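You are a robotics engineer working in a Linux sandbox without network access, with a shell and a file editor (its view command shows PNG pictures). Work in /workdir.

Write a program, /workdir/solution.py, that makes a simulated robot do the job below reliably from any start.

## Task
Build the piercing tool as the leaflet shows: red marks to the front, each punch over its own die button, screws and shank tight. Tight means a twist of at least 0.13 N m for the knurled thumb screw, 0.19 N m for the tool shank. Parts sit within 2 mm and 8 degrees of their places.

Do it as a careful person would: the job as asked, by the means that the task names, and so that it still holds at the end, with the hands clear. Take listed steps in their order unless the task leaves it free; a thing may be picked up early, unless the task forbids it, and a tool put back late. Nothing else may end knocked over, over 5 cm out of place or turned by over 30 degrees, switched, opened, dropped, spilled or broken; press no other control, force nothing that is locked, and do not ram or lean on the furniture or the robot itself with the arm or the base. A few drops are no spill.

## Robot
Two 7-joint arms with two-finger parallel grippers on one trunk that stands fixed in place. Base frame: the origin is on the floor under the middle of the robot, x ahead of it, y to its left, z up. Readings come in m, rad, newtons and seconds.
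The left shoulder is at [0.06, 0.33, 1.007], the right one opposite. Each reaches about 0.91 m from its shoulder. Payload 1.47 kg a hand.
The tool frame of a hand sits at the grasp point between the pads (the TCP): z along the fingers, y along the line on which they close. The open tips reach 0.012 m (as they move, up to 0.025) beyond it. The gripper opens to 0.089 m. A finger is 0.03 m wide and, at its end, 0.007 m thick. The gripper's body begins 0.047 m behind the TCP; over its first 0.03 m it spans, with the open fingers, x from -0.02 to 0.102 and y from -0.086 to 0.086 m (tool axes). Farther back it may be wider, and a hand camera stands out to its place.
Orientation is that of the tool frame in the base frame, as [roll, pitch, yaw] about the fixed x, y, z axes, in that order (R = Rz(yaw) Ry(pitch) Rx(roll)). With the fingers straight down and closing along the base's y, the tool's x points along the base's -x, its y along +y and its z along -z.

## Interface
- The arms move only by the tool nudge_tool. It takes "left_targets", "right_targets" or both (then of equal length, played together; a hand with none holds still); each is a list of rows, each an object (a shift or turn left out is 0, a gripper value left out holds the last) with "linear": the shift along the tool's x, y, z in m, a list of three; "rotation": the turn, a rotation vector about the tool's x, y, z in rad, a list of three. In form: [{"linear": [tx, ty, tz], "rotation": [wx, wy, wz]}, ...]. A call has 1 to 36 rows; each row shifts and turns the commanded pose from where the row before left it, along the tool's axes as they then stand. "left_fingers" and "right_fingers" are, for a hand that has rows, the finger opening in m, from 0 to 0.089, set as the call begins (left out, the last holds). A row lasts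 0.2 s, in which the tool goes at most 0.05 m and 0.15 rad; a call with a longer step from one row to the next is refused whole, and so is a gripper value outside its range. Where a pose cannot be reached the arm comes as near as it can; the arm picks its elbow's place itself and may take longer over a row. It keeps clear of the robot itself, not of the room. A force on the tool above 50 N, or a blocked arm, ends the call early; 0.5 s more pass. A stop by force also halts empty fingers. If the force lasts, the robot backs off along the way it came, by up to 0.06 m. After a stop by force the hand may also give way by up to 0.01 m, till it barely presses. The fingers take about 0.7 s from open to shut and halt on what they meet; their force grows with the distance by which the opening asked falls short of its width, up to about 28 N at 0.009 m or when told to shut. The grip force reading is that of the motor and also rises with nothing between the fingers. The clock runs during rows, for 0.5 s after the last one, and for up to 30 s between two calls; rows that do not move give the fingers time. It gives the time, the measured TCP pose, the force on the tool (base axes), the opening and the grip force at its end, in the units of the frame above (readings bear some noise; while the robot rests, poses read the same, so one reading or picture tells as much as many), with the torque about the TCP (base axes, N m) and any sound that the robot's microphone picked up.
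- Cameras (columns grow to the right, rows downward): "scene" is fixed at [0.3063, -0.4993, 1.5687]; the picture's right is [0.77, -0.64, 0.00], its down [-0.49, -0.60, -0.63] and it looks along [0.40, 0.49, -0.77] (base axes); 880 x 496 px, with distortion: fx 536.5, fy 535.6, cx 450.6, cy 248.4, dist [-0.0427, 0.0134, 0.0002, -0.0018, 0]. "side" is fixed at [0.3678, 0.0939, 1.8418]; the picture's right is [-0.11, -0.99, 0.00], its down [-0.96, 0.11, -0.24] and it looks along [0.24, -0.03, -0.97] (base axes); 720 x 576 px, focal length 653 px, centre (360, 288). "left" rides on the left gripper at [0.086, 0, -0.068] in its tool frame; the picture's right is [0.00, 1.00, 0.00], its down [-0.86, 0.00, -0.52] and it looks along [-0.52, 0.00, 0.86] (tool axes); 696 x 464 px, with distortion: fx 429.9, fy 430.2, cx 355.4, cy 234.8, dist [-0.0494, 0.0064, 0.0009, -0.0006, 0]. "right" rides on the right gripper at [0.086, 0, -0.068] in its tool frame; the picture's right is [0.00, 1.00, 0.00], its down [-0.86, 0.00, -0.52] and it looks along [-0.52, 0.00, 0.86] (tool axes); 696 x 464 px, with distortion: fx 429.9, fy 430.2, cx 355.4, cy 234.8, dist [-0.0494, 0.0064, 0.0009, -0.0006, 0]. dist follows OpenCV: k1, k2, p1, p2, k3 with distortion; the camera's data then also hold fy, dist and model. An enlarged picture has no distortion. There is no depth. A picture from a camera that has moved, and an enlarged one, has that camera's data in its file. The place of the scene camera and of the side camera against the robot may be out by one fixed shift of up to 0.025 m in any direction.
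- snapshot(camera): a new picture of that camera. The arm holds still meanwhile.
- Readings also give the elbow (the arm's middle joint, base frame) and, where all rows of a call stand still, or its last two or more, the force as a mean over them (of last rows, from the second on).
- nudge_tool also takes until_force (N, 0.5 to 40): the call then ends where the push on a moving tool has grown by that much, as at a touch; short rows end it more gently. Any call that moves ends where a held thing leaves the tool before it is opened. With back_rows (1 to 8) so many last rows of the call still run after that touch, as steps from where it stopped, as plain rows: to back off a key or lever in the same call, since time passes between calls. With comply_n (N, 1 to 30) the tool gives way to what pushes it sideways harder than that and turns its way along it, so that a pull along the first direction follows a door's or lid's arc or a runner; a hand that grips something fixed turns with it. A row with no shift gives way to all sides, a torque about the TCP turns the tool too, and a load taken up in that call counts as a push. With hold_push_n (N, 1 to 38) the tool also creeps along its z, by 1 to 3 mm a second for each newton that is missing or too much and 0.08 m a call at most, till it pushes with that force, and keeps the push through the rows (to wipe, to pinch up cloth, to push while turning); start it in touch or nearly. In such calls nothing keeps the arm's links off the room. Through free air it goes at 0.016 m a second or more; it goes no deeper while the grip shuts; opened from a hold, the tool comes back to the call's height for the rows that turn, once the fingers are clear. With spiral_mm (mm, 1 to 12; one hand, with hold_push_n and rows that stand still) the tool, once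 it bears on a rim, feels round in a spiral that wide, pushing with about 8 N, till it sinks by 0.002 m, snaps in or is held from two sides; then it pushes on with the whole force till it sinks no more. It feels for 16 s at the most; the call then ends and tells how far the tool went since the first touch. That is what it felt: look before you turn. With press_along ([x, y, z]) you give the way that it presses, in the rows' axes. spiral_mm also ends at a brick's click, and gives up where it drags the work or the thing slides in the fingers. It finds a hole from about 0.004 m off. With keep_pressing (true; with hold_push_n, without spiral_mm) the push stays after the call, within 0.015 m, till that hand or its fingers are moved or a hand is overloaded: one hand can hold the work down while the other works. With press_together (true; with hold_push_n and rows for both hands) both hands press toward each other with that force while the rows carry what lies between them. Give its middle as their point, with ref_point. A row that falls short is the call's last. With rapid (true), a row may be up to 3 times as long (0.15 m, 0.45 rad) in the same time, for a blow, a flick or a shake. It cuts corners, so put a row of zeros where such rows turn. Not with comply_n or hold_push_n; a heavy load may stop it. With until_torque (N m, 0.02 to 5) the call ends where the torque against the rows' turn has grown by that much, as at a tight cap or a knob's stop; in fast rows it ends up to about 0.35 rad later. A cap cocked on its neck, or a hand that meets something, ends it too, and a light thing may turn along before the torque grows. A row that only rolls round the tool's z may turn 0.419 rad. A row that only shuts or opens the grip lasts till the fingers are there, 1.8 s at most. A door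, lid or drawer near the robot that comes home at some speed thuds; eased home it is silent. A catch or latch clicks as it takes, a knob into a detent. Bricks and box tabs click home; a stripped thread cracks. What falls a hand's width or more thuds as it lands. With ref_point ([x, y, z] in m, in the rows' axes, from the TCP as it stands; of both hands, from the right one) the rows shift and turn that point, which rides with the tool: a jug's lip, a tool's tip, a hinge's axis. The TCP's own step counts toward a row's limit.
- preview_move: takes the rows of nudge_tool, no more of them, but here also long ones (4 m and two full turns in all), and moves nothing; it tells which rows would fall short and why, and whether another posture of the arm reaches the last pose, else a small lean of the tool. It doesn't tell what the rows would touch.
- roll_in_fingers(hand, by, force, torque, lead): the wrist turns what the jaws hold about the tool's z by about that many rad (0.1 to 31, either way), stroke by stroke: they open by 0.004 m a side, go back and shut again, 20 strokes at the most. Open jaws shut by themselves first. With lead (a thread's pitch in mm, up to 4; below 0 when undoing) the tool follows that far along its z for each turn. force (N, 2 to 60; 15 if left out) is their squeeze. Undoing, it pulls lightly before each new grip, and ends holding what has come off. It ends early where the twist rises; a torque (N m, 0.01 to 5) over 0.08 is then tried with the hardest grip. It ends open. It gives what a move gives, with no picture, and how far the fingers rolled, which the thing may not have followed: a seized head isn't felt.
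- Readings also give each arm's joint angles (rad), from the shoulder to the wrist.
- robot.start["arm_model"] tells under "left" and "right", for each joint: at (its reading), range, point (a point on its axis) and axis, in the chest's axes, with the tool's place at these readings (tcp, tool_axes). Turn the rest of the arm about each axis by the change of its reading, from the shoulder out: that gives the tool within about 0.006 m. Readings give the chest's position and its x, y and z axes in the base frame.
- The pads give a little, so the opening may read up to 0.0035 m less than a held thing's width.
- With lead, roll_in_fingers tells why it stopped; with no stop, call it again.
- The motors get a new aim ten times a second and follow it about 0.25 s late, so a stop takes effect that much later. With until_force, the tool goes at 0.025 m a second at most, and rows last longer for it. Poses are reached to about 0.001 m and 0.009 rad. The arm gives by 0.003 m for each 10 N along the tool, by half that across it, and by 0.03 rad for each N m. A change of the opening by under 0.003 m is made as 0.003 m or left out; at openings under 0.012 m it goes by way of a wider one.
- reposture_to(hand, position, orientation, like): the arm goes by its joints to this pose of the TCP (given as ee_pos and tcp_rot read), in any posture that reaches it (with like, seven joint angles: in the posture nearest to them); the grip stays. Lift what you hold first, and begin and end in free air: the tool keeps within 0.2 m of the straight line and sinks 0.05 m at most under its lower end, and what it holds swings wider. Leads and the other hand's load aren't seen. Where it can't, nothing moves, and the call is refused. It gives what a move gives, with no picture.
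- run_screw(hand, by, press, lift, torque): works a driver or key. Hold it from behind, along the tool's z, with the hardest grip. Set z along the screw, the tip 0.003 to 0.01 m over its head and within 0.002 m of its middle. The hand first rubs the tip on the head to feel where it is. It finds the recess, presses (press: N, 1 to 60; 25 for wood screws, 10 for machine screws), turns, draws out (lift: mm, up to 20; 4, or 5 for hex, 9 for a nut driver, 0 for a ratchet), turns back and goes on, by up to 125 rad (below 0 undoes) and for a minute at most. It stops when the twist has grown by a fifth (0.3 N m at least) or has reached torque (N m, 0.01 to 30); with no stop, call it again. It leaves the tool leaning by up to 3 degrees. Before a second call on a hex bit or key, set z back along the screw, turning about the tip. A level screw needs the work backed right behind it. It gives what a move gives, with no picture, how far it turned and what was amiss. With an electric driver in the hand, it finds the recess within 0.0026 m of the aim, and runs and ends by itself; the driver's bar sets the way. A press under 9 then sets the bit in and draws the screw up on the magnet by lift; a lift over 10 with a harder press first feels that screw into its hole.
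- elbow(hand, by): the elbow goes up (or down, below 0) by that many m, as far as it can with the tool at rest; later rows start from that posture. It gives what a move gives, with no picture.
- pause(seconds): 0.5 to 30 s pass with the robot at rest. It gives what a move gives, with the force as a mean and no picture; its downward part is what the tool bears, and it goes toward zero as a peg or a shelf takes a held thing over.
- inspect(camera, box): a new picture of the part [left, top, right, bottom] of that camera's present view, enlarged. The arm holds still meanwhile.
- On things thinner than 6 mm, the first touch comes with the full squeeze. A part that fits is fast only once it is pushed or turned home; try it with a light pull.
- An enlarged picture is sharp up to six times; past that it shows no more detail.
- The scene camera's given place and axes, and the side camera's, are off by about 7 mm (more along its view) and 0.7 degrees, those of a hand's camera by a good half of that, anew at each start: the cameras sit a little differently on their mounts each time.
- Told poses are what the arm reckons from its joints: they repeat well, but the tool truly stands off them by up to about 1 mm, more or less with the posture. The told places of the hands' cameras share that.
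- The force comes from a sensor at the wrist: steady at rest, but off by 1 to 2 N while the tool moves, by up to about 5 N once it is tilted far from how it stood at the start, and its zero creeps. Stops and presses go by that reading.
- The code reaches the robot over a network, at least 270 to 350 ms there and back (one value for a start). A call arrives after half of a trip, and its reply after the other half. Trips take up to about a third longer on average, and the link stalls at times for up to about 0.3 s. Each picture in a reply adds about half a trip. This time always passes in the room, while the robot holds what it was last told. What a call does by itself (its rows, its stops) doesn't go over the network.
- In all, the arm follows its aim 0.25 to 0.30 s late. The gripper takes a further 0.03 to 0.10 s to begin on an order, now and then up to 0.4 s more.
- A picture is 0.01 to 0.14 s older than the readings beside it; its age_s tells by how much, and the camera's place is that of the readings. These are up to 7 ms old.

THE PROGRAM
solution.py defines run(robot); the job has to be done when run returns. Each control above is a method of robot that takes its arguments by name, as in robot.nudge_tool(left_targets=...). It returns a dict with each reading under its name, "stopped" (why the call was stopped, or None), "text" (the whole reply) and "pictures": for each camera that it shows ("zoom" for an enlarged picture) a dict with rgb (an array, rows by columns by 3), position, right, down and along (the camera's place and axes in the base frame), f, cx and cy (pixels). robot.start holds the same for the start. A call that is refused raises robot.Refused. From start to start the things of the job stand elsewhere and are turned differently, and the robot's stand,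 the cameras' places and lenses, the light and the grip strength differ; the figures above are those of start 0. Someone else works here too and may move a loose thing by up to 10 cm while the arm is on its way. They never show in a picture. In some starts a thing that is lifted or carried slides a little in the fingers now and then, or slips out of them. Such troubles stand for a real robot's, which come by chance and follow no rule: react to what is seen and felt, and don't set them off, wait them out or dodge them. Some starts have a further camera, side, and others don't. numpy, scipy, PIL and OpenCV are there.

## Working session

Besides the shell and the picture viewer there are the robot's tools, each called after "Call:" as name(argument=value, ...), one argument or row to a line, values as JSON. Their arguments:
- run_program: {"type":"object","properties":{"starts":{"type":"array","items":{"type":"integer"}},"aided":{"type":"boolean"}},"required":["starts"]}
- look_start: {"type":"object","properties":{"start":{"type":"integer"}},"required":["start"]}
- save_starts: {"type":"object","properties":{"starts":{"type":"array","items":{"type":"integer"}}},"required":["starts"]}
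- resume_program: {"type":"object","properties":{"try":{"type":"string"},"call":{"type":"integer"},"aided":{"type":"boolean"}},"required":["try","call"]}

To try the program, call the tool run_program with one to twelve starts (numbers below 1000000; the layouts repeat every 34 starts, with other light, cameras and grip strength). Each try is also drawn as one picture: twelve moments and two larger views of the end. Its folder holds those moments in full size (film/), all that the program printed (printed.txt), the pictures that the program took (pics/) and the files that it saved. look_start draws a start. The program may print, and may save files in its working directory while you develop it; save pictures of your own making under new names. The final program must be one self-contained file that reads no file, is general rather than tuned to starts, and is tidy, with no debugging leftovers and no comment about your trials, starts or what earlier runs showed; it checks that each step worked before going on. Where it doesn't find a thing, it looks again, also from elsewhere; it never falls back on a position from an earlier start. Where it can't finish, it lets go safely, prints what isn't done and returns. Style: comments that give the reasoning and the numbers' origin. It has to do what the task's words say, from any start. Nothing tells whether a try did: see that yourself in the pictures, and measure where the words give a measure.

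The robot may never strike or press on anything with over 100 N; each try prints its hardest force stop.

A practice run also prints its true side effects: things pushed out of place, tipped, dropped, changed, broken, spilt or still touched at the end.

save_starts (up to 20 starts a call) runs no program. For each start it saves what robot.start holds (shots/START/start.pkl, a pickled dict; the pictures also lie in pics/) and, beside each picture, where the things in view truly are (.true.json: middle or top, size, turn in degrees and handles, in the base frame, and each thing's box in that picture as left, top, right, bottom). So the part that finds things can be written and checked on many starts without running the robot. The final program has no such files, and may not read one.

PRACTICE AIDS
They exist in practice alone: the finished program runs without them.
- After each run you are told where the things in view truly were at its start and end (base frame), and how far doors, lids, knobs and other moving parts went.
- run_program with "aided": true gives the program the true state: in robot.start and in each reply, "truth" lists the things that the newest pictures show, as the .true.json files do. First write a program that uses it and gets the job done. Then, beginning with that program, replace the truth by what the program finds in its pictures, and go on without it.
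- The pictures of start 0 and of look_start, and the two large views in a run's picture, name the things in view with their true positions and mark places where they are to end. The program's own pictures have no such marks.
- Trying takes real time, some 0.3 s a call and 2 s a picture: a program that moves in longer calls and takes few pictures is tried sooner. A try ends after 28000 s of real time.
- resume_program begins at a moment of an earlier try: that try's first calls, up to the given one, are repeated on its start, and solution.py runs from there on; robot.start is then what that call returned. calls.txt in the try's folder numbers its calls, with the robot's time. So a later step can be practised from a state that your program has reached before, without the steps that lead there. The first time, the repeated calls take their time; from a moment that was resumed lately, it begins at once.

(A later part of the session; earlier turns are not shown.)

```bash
        self.withdraw(arm, self.rise_over(part, arm.tool, width))

    def measure_held(self, arm, view):
        """Find the held part in a picture. It may have slid down between the pads, or swung about them."""
        part, hidden = self.held, self.scene.solids(self.held)
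        was = view.tool @ self.in_hand
        pinch = carry(view.tool, EZ * (tip_reach(arm.gap) - 4 * MM))
        doubt = spread_in(self.in_hand, (1 * MM, 0.5 * MM, 1 * MM, 0.3 * DEG, 2 * DEG, 0.5 * DEG))

        def merit(found):
            """A change has to show plainly, all the more if it is not straight down."""
            shift = carry(found.frame, part.shape.middle) - carry(was, part.shape.middle)
            changed_ = np.linalg.norm(shift) > 1.7 * MM or apart(was, found.frame)[1] > 3 * DEG
            return found.support - 0.07 * changed_ - min(40 * np.hypot(*shift[:2]), 0.1)
        starts = [(slide, 0, SEARCH[4:]) for slide in np.arange(0, SLIDE + 3 * MM, 3 * MM)]
        starts += product((0, 6 * MM, 12 * MM), np.array([0, -7, 7, -15, 15]) * DEG, [SEARCH[1:]])
        found = max((fit([view], part.shape, shifted(turned_about(was, pinch, swing * view.tool[:3, 1]), -EZ * slide),
                         blurs + (0.2,), doubt, hidden) for slide, swing, blurs in starts), key=merit)
        note('held', ds(was, found.frame), round(found.support, 2), view=view, shape=part.shape, frame=found.frame, hidden=hidden)
        if found.support < 0.3:
            raise Trouble('it cannot be made out between the fingers')
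        part.frame, self.in_hand = found.frame, inverse(view.tool) @ found.frame

    # ---- moving it to a better place

    def set_down(self, part, plan):
        arm, place = plan.arm, plan.place.frame
        self.travel(arm, place @ inverse(self.in_hand))
        with suppress(Trouble):
            self.measure_held(arm, arm.look(carry(arm.tool @ self.in_hand, part.shape.hull), 25 * MM))
        goal = place @ inverse(self.in_hand)
        arm.move(shifted(goal, EZ * 30 * MM), 0.6)
        end = plan.drop if plan.drop > 0.5 * MM else -5 * MM
        heights = [*np.arange(26, 8, -4) * MM, *np.arange(8 * MM, end, -MM), end, end]
        arm.follow([shifted(goal, EZ * height) for height in heights], until_force=10)
        rest = arm.tool @ self.in_hand
        note('set down', ds(place, rest), arm.force, arm.stopped and arm.stopped[:20])
        self.let_go(arm, shifted(rest, EZ * (place[2, 3] - rest[2, 3])))
        if rest[2, 3] > place[2, 3] + plan.drop + 4 * MM:
            raise Trouble('it came to rest on something')

    def push(self, part, plan):
        arm = plan.arm
        self.reach_for(part, arm, plan.tool, plan.gap)
        start = inverse(plan.way[0]) @ part.frame @ plan.tool
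        path = [step for one, other in zip(plan.way, plan.way[1:]) for step in arm.path(one @ start, other @ start)]
        arm.follow(path + path[-1:], until_force=25)
        note('pushed', arm.force, arm.stopped)
        part.frame = arm.tool @ inverse(plan.tool)
        # Back off before rising, so that the tips do not lift its edge.
        arm.move(shifted(arm.aim, 0.5 * (plan.way[-2] @ start - plan.way[-1] @ start)[:3, 3]), until_force=10)
        self.withdraw(arm, self.rise_over(part, arm.tool, plan.gap))
        self.find(part)

    # ---- putting it in

    def line_up(self, part, plan):
        """Measure the held part and its guide in one picture; returns where its place then is."""
        arm, (goal, guide, entry, _) = plan.arm, plan.place
        mouth = carry(shifted(goal, EZ * entry), part.shape.hull * [1, 1, 0])
        view = arm.look(np.vstack([carry(arm.tool @ self.in_hand, part.shape.hull), mouth]), 22 * MM)
        self.measure_held(arm, view)
        if np.any(apart(self.in_hand, inverse(plan.tool)) > (4 * MM, 5 * DEG)):
            raise Trouble('it has moved in the fingers')
        doubt = (1.5 * MM, 1.5 * MM, 0.7 * MM, 1e-4, 1e-4, 0.3 * DEG)
        found = fit([view], guide.shape, guide.frame, SEARCH[3:] + (0.2,), doubt, self.scene.solids(guide))
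        note('guide', ds(guide.frame, found.frame), round(found.support, 2), view=view, shape=guide.shape, frame=found.frame, hidden=self.scene.solids(guide))
        return found.frame @ inverse(guide.frame) @ goal if found.support > 0.4 else goal

    def insert(self, part, plan):
        arm, entry, relief = plan.arm, plan.place.entry, self.scene.relief(part)

        def height():
            return (arm.tool @ self.in_hand)[2, 3] - goal[2, 3]

        def hover(offset=pose()):
            tool = shifted(goal @ offset, EZ * (entry + 3 * MM)) @ inverse(self.in_hand)
            arm.settle(tool, carry(self.in_hand, part.leading), 0.3 * MM,
                       lambda aside: relief.rise(aside, self.hand_and_load(arm.gap), 2) < 0)
        self.travel(arm, shifted(plan.place.frame, EZ * entry) @ inverse(self.in_hand))
        goal = self.line_up(part, plan)
        arm.move(shifted(goal, EZ * (entry + 10 * MM)) @ inverse(self.in_hand), 0.6)
        # The chamfers catch within about 1 mm. If two measured tries fail, try in a ring round
        # the spot; a profile that has fallen is tried a little turned, too.
        offsets = [at_mm(yaw=yaw * DEG) for yaw in (6, -6, 12, -12, 18, -18) if part.fallen and part.turns < ROUND]
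        offsets += [pose(turn(bearing * DEG * EZ) @ EX * 1.4 * MM) for bearing in range(0, 360, 60)]
        for offset in [None, None] + offsets:
            if offset is None:
                hover()
                goal = self.line_up(part, plan)
                miss = carry(arm.tool @ self.in_hand, part.leading) - carry(goal, part.leading)
                note('miss', ds(goal, arm.tool @ self.in_hand))
                if np.hypot(*miss[:, :2].T).max() > 0.45 * MM:
                    hover()
            else:
                hover(offset)
            # Slowly where it may meet something: at the mouth and at the bottom.
            end, heights = plan.drop if plan.drop > 0.5 * MM else -2 * MM, [height()]
            while heights[-1] > end:
                slow = heights[-1] > entry - 3 * MM or heights[-1] < end + 6 * MM
                heights.append(max(end, heights[-1] - (1.3 if slow else 4) * MM))
            arm.follow([shifted(arm.aim, EZ * (h - heights[0])) for h in heights[1:] + [end]], until_force=12)
            note('went to', ds(goal, arm.tool @ self.in_hand), arm.force, arm.stopped and arm.stopped[:20])
            if height() < max(plan.drop + 2 * MM, entry - 8 * MM):
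                break
            arm.lift(entry + 3 * MM - height())
        else:
            raise Trouble('it does not go in')
        self.let_go(arm, plan.place.frame)

    def height_of(self, part, arm, heights):
        """Which of these heights above its frame a picture shows a part at, more exactly; None if at none."""
        hidden = self.scene.solids(part)
        view = arm.look(carry(part.frame, part.shape.hull), 15 * MM + max(heights) / 3)
        doubt = (0.7 * MM, 0.7 * MM, 2 * MM, 0.3 * DEG, 0.3 * DEG, DEG)
        fits = [fit([view], part.shape, shifted(part.frame, EZ * height), SEARCH[3:] + (0.2,), doubt, hidden)
                for height in heights]
        # A picture from above tells heights poorly, so another than the expected one has to show plainly.
        found = max(fits, key=lambda found: found.support + 0.1 * (found is fits[0]))
        shift, score = (found.frame - part.frame)[:3, 3], likeness([view], part.shape, found.frame, hidden, 0.1)
        note('placed', ds(part.frame, found.frame), round(score, 2), [round(f.support, 2) for f in fits[:5]], view=view, shape=part.shape, frame=found.frame, hidden=hidden)
        return shift[2] if score > 0.4 and np.hypot(*shift[:2]) < 2.5 * MM else None

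    def check_seated(self, part, arm):
        height = self.height_of(part, arm, np.arange(0, part.entry, 4 * MM))
        if height is None or height > 2.5 * MM:
            raise Trouble('it is not seen in its seat')

    def tighten(self, part):
        """Run a threaded part down in strokes, till the wrist feels more than the twist asked for."""
        seat = shifted(self.scene.seat_of(part).frame, -EZ * part.thread)
        stroke = Planner(self.arms, self.scene, part).stroke(seat)
        arm, gap, snug = stroke.arm, stroke.width + 2 * ROOM, False
        note('strokes', stroke.cost, arm.name, stroke.angle / DEG, np.arcsin(stroke.tool[2, 0]) / DEG, stroke.tool[:3, 3] * 1e3)
        part.frame = pose(part.frame[:3, 3], seat[:3, :3])
        self.reach_for(part, arm, stroke.tool, gap)

        def swing(start, end, pace=1.0):
            """Poses between two angles, clockwise from the start of a stroke."""
            angles = start + (end - start) * np.r_[eased(abs(end - start) / 0.145 / pace), 1]
            return [pose(part.frame[:3, 3], turn(-angle * EZ) @ seat[:3, :3]) @ stroke.tool for angle in angles]

        def load():
            return np.r_[arm.force, (arm.torque + np.cross(arm.tool[:3, 3] - part.frame[:3, 3], arm.force))[2]]
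        # The threads are about five turns long.
        for count in range(int(9 * 2 * np.pi / stroke.angle)):
            arm.set_fingers(0)
            if abs(arm.gap - stroke.width) > 2.5 * MM:
                raise Trouble('the fingers did not close on it as they should')
            # A stop by torque swings the hand back a little, so the last stroke is short and has none.
            if snug:
                stop = arm.follow(swing(0, 15 * DEG, 0.4))
            else:
                stop = arm.follow(swing(0, stroke.angle), until_torque=part.twist + 0.15)
            angle = np.pi / 2 - wrap(yaw_of(arm.tool @ inverse(seat @ stroke.tool)) + np.pi / 2)
            # The sensor's zero wanders, so only the change on letting go counts.
            held = load()
            arm.set_fingers(gap)
            *pull, twist = held - load()
            note('stroke %d turned %.0f twist %.3f' % (count, angle / DEG, twist), np.array(pull), part.frame[:3, 3] * 1e3, stop and stop[:50])
            # The pull shows where the axis truly is: the arm gives 0.15 mm for each newton.
            part.frame = shifted(part.frame, np.multiply(pull, (0.07 * MM, 0.07 * MM, 0)))
            if snug and twist > 1.2 * part.twist and part.frame[2, 3] < seat[2, 3] + 2 * MM:
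                self.withdraw(arm, self.rise_over(part, arm.tool, gap))
                return
            snug = bool(stop) or twist > 0.6 * part.twist
            arm.follow(swing(angle, 0))
            if snug or count % 3 == 2:
                part.frame = shifted(part.frame, EZ * (self.height_of(part, arm, [0]) or 0))
                part.frame[2, 3] = max(part.frame[2, 3], seat[2, 3])
                arm.follow(swing(0, 0))
        raise Trouble('it does not get tight')

    # ---- the whole

    def plan(self, part, regrip=False):
        held = self.held and Grip(inverse(self.in_hand), self.arm.load, np.zeros(ROUND))
        return Planner(self.arms, self.scene, part, held).next_move(regrip)

    def advance(self, part):
        """Make the next move with a part."""
        if not part.seated:
            # A grip that has failed twice is changed.
            plan = self.plan(part, regrip=self.troubles % 3 == 2)
            note(part.name, desc(plan, part))
            if isinstance(plan, Push):
                return self.push(part, plan)
            if not self.held:
                self.take(part, plan)
            if plan.place.guide is None:
                return self.set_down(part, plan)
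            self.insert(part, plan)
            if plan.place.guide.name != part.guide:
                return
            self.check_seated(part, plan.arm)
            part.seated = True
        if part.twist:
            self.tighten(part)
        part.done = True

    def take_stock(self, part):
        """After trouble: see whether the part is still in the hand, and else where it is."""
        arm = self.arm
        if self.held:
            part.frame, arm.load = arm.tool @ self.in_hand, None
            arm.set_fingers(0)
            if arm.gap > 5 * MM:
                arm.load = arm.gap
                return
            self.held = None
        if not arm.parked:
            arm.set_fingers(max(arm.gap + 2 * RELEASE, 13 * MM))
            self.withdraw(arm, 30 * MM)
        self.find(part)
        part.seated = self.scene.is_seated(part)
        if part.seated:
            seat = self.scene.seat_of(part).frame
            part.frame = shifted(seat, EZ * np.clip(part.frame[2, 3] - seat[2, 3], -part.thread, 0))

    def fit_part(self, part):
        self.troubles, unsure = 0, part.frame is None
        for _ in range(16):
            try:
                if unsure:
                    self.take_stock(part)
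                unsure = False
                self.advance(part)
            except (Trouble, self.robot.Refused) as trouble:
                print(f'{part.name}: {trouble}')
                note('TROUBLE', part.name, trouble)
                self.troubles, unsure = self.troubles + 1, True
            if part.done or self.troubles > 7:
                break
        return part.done

    def stand_clear(self):
        """Put down what is still held and take the hands away."""
        if self.held:
            with suppress(Trouble, self.robot.Refused):
                plan = self.plan(self.held, regrip=True)
                (self.insert if plan.place.guide else self.set_down)(self.held, plan)
        with suppress(Trouble, self.robot.Refused):
            self.travel(self.arm, self.arm.park)


def run(robot):
    job = Job(robot)
    try:
        job.survey()
        # Each step rests on those before it, so the first that fails ends the work.
        all(job.fit_part(part) for part in job.scene.parts)
    except (Trouble, robot.Refused) as trouble:
        print(f'Stopped: {trouble}')
    job.stand_clear()
    undone = [part.name for part in job.scene.parts if not part.done]
    print('Not done: ' + ', '.join(undone) if undone else 'The piercing tool is built.')
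E
sed -i 's/^from collections import namedtuple/from collections import namedtuple\nfrom contextlib import suppress/; s/^from itertools import product/from itertools import compress, product/' src/a_geometry.py
python3 - <<'E'
p='/workdir/dev/h.py'; s=open(p).read()
s=s.replace("goal=c.way[-1] if push else c.goal","goal=c.way[-1] if push else c.place.frame")
s=s.replace("'shape','grips','name','seat','guide','entry','drop','turns','twist','leading'","'shape','grips','side_grips','thread','name','seat','guide','entry','drop','turns','twist','leading'")
s=s.replace("not in('robot','scene','arms','left','right','held')},","not in('robot','scene','arms','left','right','held','arm')},'arm':job.arm.name,")
s=s.replace("job.left,job.right=job.arms;","job.left,job.right=job.arms; job.arm=job.left if st.get('arm')=='left' else job.right; job.troubles=0;")
s=s.replace("        pickle.dump(VIEWS,open('views.pkl','wb'))","        pickle.dump(VIEWS,open('views.pkl','wb')); note('END')")
s=s.replace("things={n:t.frame for","things={n:None if t.frame is None else t.frame.copy() for").replace("gap=v.gap,focal","gap=v.gap,in_hand=DEV['job'].in_hand if 'job' in DEV else None,held=DEV['job'].held and DEV['job'].held.name,focal")
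open(p,'w').write(s)
E
cat > dev/e5.py <<'E'
@guarded
def run(job):
    if job.scene.base.frame is None:
        job.survey()
        for th in job.scene.things.values():
            if th.name not in TRAY_PLACES: note(th.name,fs(th.frame))
        for a in job.arms: note(a.name,ds(a.told_mount,a.mount))
    for part in job.scene.parts:
        if part.done: continue
        snapshot_state(job)
        if not job.fit_part(part): break
    snapshot_state(job); job.stand_clear(); print('undone',[p.name for p in job.scene.parts if not p.done][:2])
E
cat dev/m20.py
```

```text
exec(open('/workdir/dev/common.py').read())
def dry(job,only=None):
    sc=job.scene
    for part in sc.parts:
        if only is None or part.name not in TRAY_PLACES:
          if part.frame is None: print(part.name,'NOT FOUND')
          else:
            for k in range(5):
                t=time.time()
                try: plan,seat=Planner(job.arms,sc,part).next_move()
                except Trouble as e: print('  ',part.name,'!!!',e); break
                if only is None or k or not seat or plan.cost>6: print('  ',part.name[:12],desc(plan,part),'%.1fs'%(time.time()-t))
                if seat: break
                part.frame=plan.way[-1] if isinstance(plan,Push) else plan.goal
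        part.frame=sc.seat_of(part); part.seated=True
        if part.twist and only is None:
            s=Planner(job.arms,sc,part).stroke(); print('      stroke %.1f %s %.0f lean %.0f'%(s.cost,s.arm.name,s.angle/DEG,np.arcsin(s.tool[2,0])/DEG))
if __name__=='__main__':
    for r in sys.argv[2:]:
        f=sorted(glob.glob(r+'/state_*.pkl'))[0]; print(r); dry(load_job(r,int(f[-8:-4])),None if sys.argv[1]=='all' else 1)
```

```bash
cd /workdir && wc -l src/*.py dev/h.py dev/e5.py dev/m20.py && cat src/a_geometry.py src/b_parts.py
```

```text
   224 src/a_geometry.py
   194 src/b_parts.py
   248 src/c_vision.py
   263 src/d_arm.py
   116 src/e_grips.py
   151 src/f_scene.py
   208 src/g_plans.py
   471 src/h_job.py
    70 dev/h.py
    12 dev/e5.py
    20 dev/m20.py
  1977 total
from collections import namedtuple
from contextlib import suppress
from copy import copy
from itertools import compress, product

import cv2
import numpy as np
from scipy import fft, ndimage
from scipy.optimize import least_squares
from scipy.spatial.transform import Rotation

MM = 0.001
DEG = np.pi / 180
EX, EY, EZ = np.eye(3)


class Trouble(Exception):
    """A step did not work out as planned."""


# ---------------------------------------------------------------- geometry
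# A pose is a 4 x 4 matrix; stacks of poses have leading axes.

def turn(vector):
    return Rotation.from_rotvec(vector).as_matrix()


def turn_vector(matrix):
    return Rotation.from_matrix(matrix).as_rotvec()


def pose(place=(0, 0, 0), axes=np.eye(3)):
    place, axes = np.asarray(place, float), np.asarray(axes, float)
    result = np.zeros(np.broadcast_shapes(place.shape[:-1], axes.shape[:-2]) + (4, 4))
    result[..., :3, :3], result[..., :3, 3], result[..., 3, 3] = axes, place, 1
    return result


def at_mm(x=0, y=0, z=0, yaw=0):
    return pose(np.array([x, y, z]) * MM, turn(EZ * yaw))


def inverse(frame):
    axes = np.swapaxes(frame[..., :3, :3], -1, -2)
    return pose(-(axes @ frame[..., :3, 3:])[..., 0], axes)


def carry(frame, points):
    """Points given in a frame, in the coordinates that the frame is given in."""
    return np.asarray(points) @ frame[:3, :3].T + frame[:3, 3]


def shifted(frame, shift):
    result = frame.copy()
    result[..., :3, 3] += shift
    return result


def turned_about(frame, point, vector):
    axes = turn(vector)
    return pose(point - axes @ point, axes) @ frame


def unit(vectors):
    return vectors / (np.linalg.norm(vectors, axis=-1, keepdims=True) + 1e-12)


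def wrap(angle, period=2 * np.pi):
    return (angle + period / 2) % period - period / 2


def yaw_of(frame):
    return np.arctan2(frame[..., 1, 0], frame[..., 0, 0])


def tilt_of(frame):
    return np.arccos(np.clip(frame[..., 2, 2], -1, 1))


def on_floor(frame, height):
    """The level pose under a frame, at that height."""
    return pose([*frame[:2, 3], height], turn(yaw_of(frame) * EZ))


def changed(frame, change):
    """A pose shifted along and turned about its own axes by six numbers."""
    return frame @ pose(change[:3], turn(change[3:]))


def difference(one, other):
    """The six numbers that change one pose into the other."""
    step = inverse(one) @ other
    return np.r_[step[:3, 3], turn_vector(step[:3, :3])]


def spread_in(frame, doubt):
    """Doubts along and about the axes that a frame is given in, as a covariance in its own."""
    back = inverse(frame)
    axes = back[:3, :3]
    adjoint = np.block([[axes, np.cross(back[:3, 3], axes.T).T], [np.zeros((3, 3)), axes]])
    return adjoint @ np.diag(np.square(doubt)) @ adjoint.T


def spread_about(frame, point, doubt):
    """The same for doubts about a point of the frame's own."""
    return spread_in(shifted(frame, -carry(frame, point)), doubt)


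def apart(one, other):
    """Distance and angle between two poses."""
    return np.linalg.norm(difference(one, other).reshape(2, 3), axis=1)


def leaning(azimuth, lean):
    """Tool axes with the fingers down, leaning toward azimuth, the camera on that side."""
    azimuth, lean = np.broadcast_arrays(azimuth, lean)
    out = np.stack([np.cos(azimuth), np.sin(azimuth), 0 * azimuth], -1)
    cos, sin = np.cos(lean)[..., None], np.sin(lean)[..., None]
    x, z = cos * out + sin * EZ, sin * out - cos * EZ
    return np.stack([x, np.cross(z, x), z], -1)


class Solid:
    """A box, or a cylinder about its z, for clearances and lines of sight."""

    def __init__(self, frame, half, round_=False):
        self.frame, self.half, self.round = frame, np.asarray(half, float), round_

    def moved(self, frame):
        return Solid(frame @ self.frame, self.half, self.round)

    def distance(self, points):
        local = np.abs((points - self.frame[:3, 3]) @ self.frame[:3, :3])
        if self.round:
            local = np.stack([np.hypot(local[..., 0], local[..., 1]), local[..., 2]], -1)
        over = local - (self.half[1:] if self.round else self.half)
        return np.linalg.norm(np.maximum(over, 0), axis=-1) + np.minimum(over.max(-1), 0)

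    def cut(self, starts, rays, grow=0.0):
        """At what share of their length rays enter and leave the solid, grown by that much."""
        start = (starts - self.frame[:3, 3]) @ self.frame[:3, :3]
        ray = rays @ self.frame[:3, :3] + 1e-9
        half = self.half + grow
        one, other = (-half - start) / ray, (half - start) / ray
        enter, leave = np.minimum(one, other).max(-1), np.maximum(one, other).min(-1)
        if self.round:
            start, ray = start[..., :2], ray[..., :2]
            square = (ray ** 2).sum(-1)
            middle = -(ray * start).sum(-1) / square
            spread = middle ** 2 - ((start ** 2).sum(-1) - half[0] ** 2) / square
            spread = np.where(spread > 0, np.sqrt(np.abs(spread)), -np.inf)
            enter, leave = np.maximum(enter, middle - spread), np.minimum(leave, middle + spread)
        return enter, leave

    def hides(self, eye, points, grow):
        enter, leave = self.cut(eye, points - eye, grow)
        return np.maximum(enter, 0) < np.minimum(leave, 1)

    def surface(self, spacing):
        """Points all over the solid's surface."""
        least = 3 if self.round else 2
        lines = [np.linspace(-h, h, max(least, int(np.ceil(2 * h / spacing)) + 1)) for h in self.half]
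        grid = np.stack(np.meshgrid(*lines, indexing='ij'), -1).reshape(-1, 3)
        grid = grid[(np.abs(grid) > self.half - 1e-9).any(1)]
        if self.round:
            flat = grid[:, :2]
            flat *= (np.abs(flat).max(1) / (np.linalg.norm(flat, axis=1) + 1e-12))[:, None]
        return carry(self.frame, grid)


def box(x, y, z):
    """A box between pairs of limits in mm."""
    limits = np.array([x, y, z], float) * MM
    return Solid(pose(limits.mean(1)), np.abs(limits[:, 1] - limits[:, 0]) / 2)


def post(diameter, z, x=0, y=0):
    """An upright cylinder; measures in mm."""
    half = np.array([diameter, diameter, z[1] - z[0]]) * MM / 2
    return Solid(at_mm(x, y, (z[0] + z[1]) / 2), half, True)


class Relief:
    """The height of all that stands on the table, on a grid of 1 mm.

    What lies above the relief can be reached, and left again, straight from above.
    """
    CORNER, SIZE = np.array([0.25, -0.75]), np.array([900, 1500])

    def __init__(self, solids, floor):
        heights = np.full(self.SIZE, floor, np.float32)
        for solid in solids:
            middle = solid.frame[:2, 3] - self.CORNER
            extent = np.abs(solid.frame[:2, :3]) @ solid.half
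            low, high = np.clip(np.array([middle - extent, middle + extent]) / MM + [[0], [2]],
                                0, self.SIZE).astype(int)
            cells = np.moveaxis(np.mgrid[low[0]:high[0], low[1]:high[1]], 0, -1)
            enter, leave = solid.cut(np.insert(cells * MM + self.CORNER, 2, 0, -1), EZ)
            patch = heights[low[0]:high[0], low[1]:high[1]]
            np.maximum(patch, np.where(enter < leave, leave, floor), out=patch)
        self.widened = {0: heights}

    def ground(self, x, y):
        """The height at these places of what is broad enough to bear a small part."""
        broad = cv2.morphologyEx(self.widened[0], cv2.MORPH_OPEN, np.ones((21, 21)))
        cells = [((value - start) / MM).astype(np.float32) for value, start in zip((x, y), self.CORNER)]
        return cv2.remap(broad, cells[1], cells[0], cv2.INTER_NEAREST, borderMode=cv2.BORDER_REPLICATE)

    def rise(self, frames, points, clearance):
        """How far each frame must rise for its points to clear all within so many mm sideways."""
        if clearance not in self.widened:
            # A square and a diamond together widen by a regular octagon.
            square = round(0.41 * clearance)
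            heights = cv2.dilate(self.widened[0], np.ones((2 * square + 1,) * 2))
            self.widened[clearance] = cv2.dilate(
                heights, cv2.getStructuringElement(cv2.MORPH_CROSS, (3, 3)), iterations=clearance - square)
        grid = (shifted(frames, -np.r_[self.CORNER, 0]).reshape(-1, 4, 4)[:, :3] / MM).astype(np.float32)
        points = np.insert(points, 3, 1, 1).T.astype(np.float32)
        result = np.zeros(len(grid))
        for first in range(0, len(grid), 100):
            x, y, z = np.swapaxes(grid[first:first + 100] @ points, 0, 1)
            under = cv2.remap(self.widened[clearance], y, x, cv2.INTER_NEAREST, borderMode=cv2.BORDER_REPLICATE)
            result[first:first + 100] = (under - z * MM).max(1)
        return result.reshape(frames.shape[:-2])


# ---------------------------------------------------------------- the parts
# Measures are in mm, taken from enlarged pictures of the parts. In the frame of
# a part x runs to the right and y to the rear as the leaflet shows it; the
# origin is the middle of its underside (of the top face for the base and the tray).

def circle(diameter, x=0, y=0):
    angles = np.linspace(0, 2 * np.pi, 48, endpoint=False)
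    return np.stack([np.cos(angles), np.sin(angles)], 1) * diameter / 2 + [x, y]


def chamfered(length, width, chamfer, x=0):
    a, b, c = length / 2, width / 2, chamfer
    half = np.array([[a, c - b], [a, b - c], [a - c, b], [c - a, b]])
    return np.vstack([half, -half]) + [x, 0]


def flatted(diameter, flat, x=0):
    """A circle with a flat at its front, as the die buttons and their seats have."""
    points = circle(diameter, x)
    points[:, 1] = np.maximum(points[:, 1], -flat)
    return points


def profile(kind, play, x=0):
    """The cutting profile of a punch, widened all round by play."""
    corners, radius = {'round': ([[0, 0]], 5), 'oblong': ([[0, 3], [0, -3]], 3),
                       'square': ([[4, 4], [-4, 4], [-4, -4], [4, -4]], 0.5),
                       'triangular': ([[0, 4.3], [-4.2, -3.2], [4.2, -3.2]], 0.8)}[kind]
    points = (np.array(corners)[:, None] + circle(2 * (radius + play))).reshape(-1, 2)
    return cv2.convexHull(points.astype(np.float32))[:, 0] + np.array([x, 0.0])


RED, WARM, GREY = range(3)


class Shape:
    """What a thing looks like and the room that it takes.

    loops: (outline, height) of edges seen from above. walls: (outline, low, high) of
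    upright walls, which show their two sides and the near half of their lower edge.
    mark: the middle of the red mark. hue: the colour of the face within the first loop.
    """

    def __init__(self, solids, loops, walls=(), mark=None, hue=GREY):
        self.solids, self.walls, self.hue = solids, walls, hue
        self.mark = None if mark is None else (mark + np.outer([-3, 0, 3], EX)) * MM
        points, tangents, index = [], [], []
        for number, (corners, z) in enumerate(list(loops) + [wall[:2] for wall in walls]):
            closed = np.vstack([corners, corners[:1]])
            run = np.r_[0, np.cumsum(np.linalg.norm(np.diff(closed, axis=0), axis=1))]
            # Long outlines are sampled more thinly, so that the holes keep their say.
            count = int(np.clip(run[-1] / 1.5, 24, 130))
            where = (np.arange(count) + 0.5) * run[-1] / count
            on = [np.stack([np.interp(where + ahead, run, closed[:, 0]),
                            np.interp(where + ahead, run, closed[:, 1]), 0 * where + z], 1)
                  for ahead in (0, -0.3, 0.3)]
            points.append(on[0] * MM)
            tangents.append(unit(on[2] - on[1]))
            index.append(np.full(count, number))
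        self.points, self.tangents, self.loop = map(np.concatenate, (points, tangents, index))
        self.under = self.loop >= len(loops)
        rim = self.loop == 0
        self.face = self.points[rim] + 3 * MM * np.cross(EZ, self.tangents[rim])
        self.hull = np.vstack([solid.surface(np.inf) for solid in solids])
        self.skin = np.vstack([solid.surface(8 * MM) for solid in solids])
        self.middle = (self.hull.min(0) + self.hull.max(0)) / 2

    def edges(self, eye):
        """Points, directions and loop numbers of the edges that are turned to the eye."""
        facing = (np.cross(self.tangents, EZ) * (eye - self.points)).sum(1) > 0
        keep = ~self.under | facing | (eye[2] < self.points[:, 2])
        points, tangents, loops = [self.points[keep]], [self.tangents[keep]], [self.loop[keep]]
        for number, (corners, low, high) in enumerate(self.walls):
            sight = (corners - eye[:2] / MM) @ [1, 1j]
            angles = np.angle(sight / sight.mean())
            if np.ptp(angles) < 2:
                heights = np.arange(low + 0.7, high, 1.4)
                for corner in corners[[angles.argmin(), angles.argmax()]]:
                    points.append((np.r_[corner, 0] + heights[:, None] * EZ) * MM)
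                    tangents.append(np.tile(EZ, (len(heights), 1)))
                    loops.append(np.full(len(heights), -1 - number))
        return np.vstack(points), np.vstack(tangents), np.concatenate(loops)


STATIONS = {'round': -43, 'square': -20, 'oblong': 20, 'triangular': 43}
DOWEL_HOLES = [(-31, -19), (49, 19)]
SCREW_HOLES = [(-31, 19), (31, -19)]
PILLARS = [-78, 78]
PILLAR_HEIGHT = 100
BASE_HEIGHT = 22
TRAY_HEIGHT = 24


def plate(length, width, height, chamfer, holes, marked=True, solids=(), loops=(), hue=GREY):
    faces = [(outline, height) for outline in [chamfered(length, width, chamfer)] + holes]
    body = box((-length / 2, length / 2), (-width / 2, width / 2), (0, height))
    return Shape([body, *solids], faces + list(loops),
                 mark=(-47, 2.5 - width / 2, height) if marked else None, hue=hue)


def fixing_holes(dowel=8.7, screw=7):
    return [circle(dowel, *at) for at in DOWEL_HOLES] + [circle(screw, *at) for at in SCREW_HOLES]


def stand(length, width, rail_x, rail_length):
    """A board with two rails, on which plates wait."""
    rails = [box((x - 4, x + 4), (-rail_length / 2, rail_length / 2), (6, 18)) for x in (-rail_x, rail_x)]
    return Shape([box((-length / 2, length / 2), (-width / 2, width / 2), (0, 6))] + rails,
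                 [(chamfered(length, width, 4), 6)]
                 + [(chamfered(8, rail_length, 0.1, x), 18) for x in (-rail_x, rail_x)], hue=WARM)


BASE = Shape(
    [box((-100, 100), (-50, 50), (-BASE_HEIGHT, 0)), box((-122, 122), (-12, 12), (-BASE_HEIGHT, -6))]
    + [post(14, (0, PILLAR_HEIGHT), x) for x in PILLARS],
    [(outline, 0) for outline in [chamfered(200, 100, 8)] + fixing_holes(8.2, 6.7)]
    + [(circle(10.2, x), PILLAR_HEIGHT) for x in PILLARS], mark=(-47, -47.5, 0))
PACKING = plate(116, 56, 6, 2, fixing_holes(8.8, 7.1) + [circle(13.5, x) for x in STATIONS.values()])
DIE = plate(116, 56, 13, 2, fixing_holes() + [flatted(18.7, 7.3, x) for x in STATIONS.values()])
STRIPPER = plate(116, 56, 12, 2, fixing_holes() + [profile(k, 0.75, x) for k, x in STATIONS.items()],
                 hue=WARM)
HOLDER = plate(190, 46, 12, 6,
               [circle(14.5, x) for x in PILLARS] + [profile(k, 0.3, x) for k, x in STATIONS.items()],
               solids=[post(10, (12, 34))], loops=[(circle(9), 34)])
BACKING = plate(190, 36, 8, 6, [circle(15.3, x) for x in PILLARS] + [circle(11.4)], marked=False)
RACK = stand(116, 336, 39, 326)
STAND = stand(120, 60, 41, 46)

DOWEL = Shape([post(8, (0, 45)), post(6, (45, 47))], [(circle(6), 47), (circle(8), 45)], [(circle(8), 2, 45)])
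SCREW = Shape([post(19.3, (36, 52)), post(6, (0, 36))], [(circle(19.3), 52)],
              [(circle(19.3), 36, 52), (circle(6), 1.5, 36)])
SPRING = Shape([post(25.6, (0, 56))], [(circle(25.6), 53.5), (circle(16), 53.5)], [(circle(25.6), 2.5, 53.5)],
               hue=WARM)
SHANK = Shape([post(25, (0, 38.5)), post(21, (38.5, 42))], [(circle(21), 42)], [(circle(25), 0, 38.5)])
BUTTONS = {kind: Shape([post(14, (0, 13)), post(17.4, (0, 13), y=0.3)],
                       [(flatted(17.8, 6.9), 13), (profile(kind, 0.5), 13)], [(flatted(18, 7), 1.3, 13)],
                       hue=WARM if kind == 'square' else GREY)
           for kind in STATIONS}
PUNCHES = {kind: Shape([post(15.9, (44, 51.2)), post(6, (0, 44)), post(14.4, (51.2, 52))],
                       [(circle(14.4), 52), (circle(15.9), 51.2)], [(circle(15.9), 44, 51.2), (profile(kind, 0), 1.5, 44)],
                       hue=WARM if kind == 'square' else GREY)
           for kind in STATIONS}

# Where the small parts wait on the tray; the long ones stand 18 mm deep in holes.
COLUMNS = [-75, -25, 25, 75]
TRAY_PLACES = {
    **{f'{kind} die button': (x, -110, 0) for kind, x in zip(STATIONS, COLUMNS)},
    **{f'{kind} punch': (x, -50, -18) for kind, x in zip(STATIONS, COLUMNS)},
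    'left dowel pin': (-75, 5, -18), 'right dowel pin': (-25, 5, -18),
    'left thumb screw': (25, 5, -18), 'right thumb screw': (75, 5, -18),
    'left die spring': (-75, 65, 0), 'right die spring': (-17, 65, 0), 'tool shank': (40, 65, 0)}
TRAY = Shape([box((-100, 100), (-140, 140), (-TRAY_HEIGHT, 0))], [(chamfered(200, 280, 4), 0)])
# The leaflet is known by its foot; it leans back by 29 degrees.
LEAFLET = Shape([box((-225, 225), (-3, 100), (0, 310)).moved(pose(axes=turn(-29 * DEG * EX)))],
                [(np.array([[-213, 0], [213, 0]]), 0)])
LEAFLET.face = np.linspace([-0.213, 0.008, 0], [0.213, 0.008, 0], 40)


# ---------------------------------------------------------------- the hand
OPEN = 0.089


def tip_reach(gap):
    """How far the fingertips are beyond the TCP: they swing on links of 55 mm."""
    return (np.sqrt(55 ** 2 - (gap / MM / 2 - 9) ** 2) - 30) * MM


def finger_solids(gap):
    """The fingers and their links in the tool's frame, as the other hand's camera shows them."""
    inner, tip = gap / MM / 2, tip_reach(gap) / MM
    elbow = 59 + 0.38 * (gap / MM - 18) - inner
    pieces = [(15.2, (-0.2, 3), (-42, 0.3)), (16.3, (2, 7), (-42, -1)), (10, (7, 14), (-42, -4)),
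              (9, (14, 20), (-45, -22)), (15, (2, 18), (-65, -37)), (8, (14, 32), (-68, -45)),
              (8, (30, elbow), (-90, -55))]
    return [box((-x, x), side * np.add(y, inner), np.add(z, tip)) for x, y, z in pieces for side in (-1, 1)]


# The two edges of each open pad that the hand camera sees against the room, in a
# frame between the pads with y toward the tips.
PADS = Shape([box((-15, 15), (-19, 19), (z, 1.06 * z)) for z in (-44.45, 44.45)],
             [(np.array(edge), z) for z in (-44.45, 44.45) for edge in ([[-15, 2], [-15, 16]], [[-12, 19], [12, 19]])])
PADS_ON_TOOL = pose(EZ * (tip_reach(OPEN) - 19 * MM), turn(EX * np.pi / 2))
# The gripper's body, its plug, the camera and the wrist, whose knuckle may stand to any side.
HAND_BODY = [box((-23, 31), (-53, 53), (-75, -44)), box((-38, 38), (-53, 53), (-150, -75)),
             box((-59, -30), (-19, 19), (-118, -76)), box((68, 106), (-15, 15), (-110, -60)),
             post(100, (-200, -150)), post(240, (-295, -200))]
BODY_POINTS = np.vstack([solid.surface(22 * MM if solid.round else 11 * MM) for solid in HAND_BODY])


def hand_points(*gaps):
    """Points all over the hand, closer together than the thinnest obstacle, with the fingers at each gap."""
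    return np.vstack([BODY_POINTS] + [solid.surface(7 * MM) for gap in gaps for solid in finger_solids(gap)])
```

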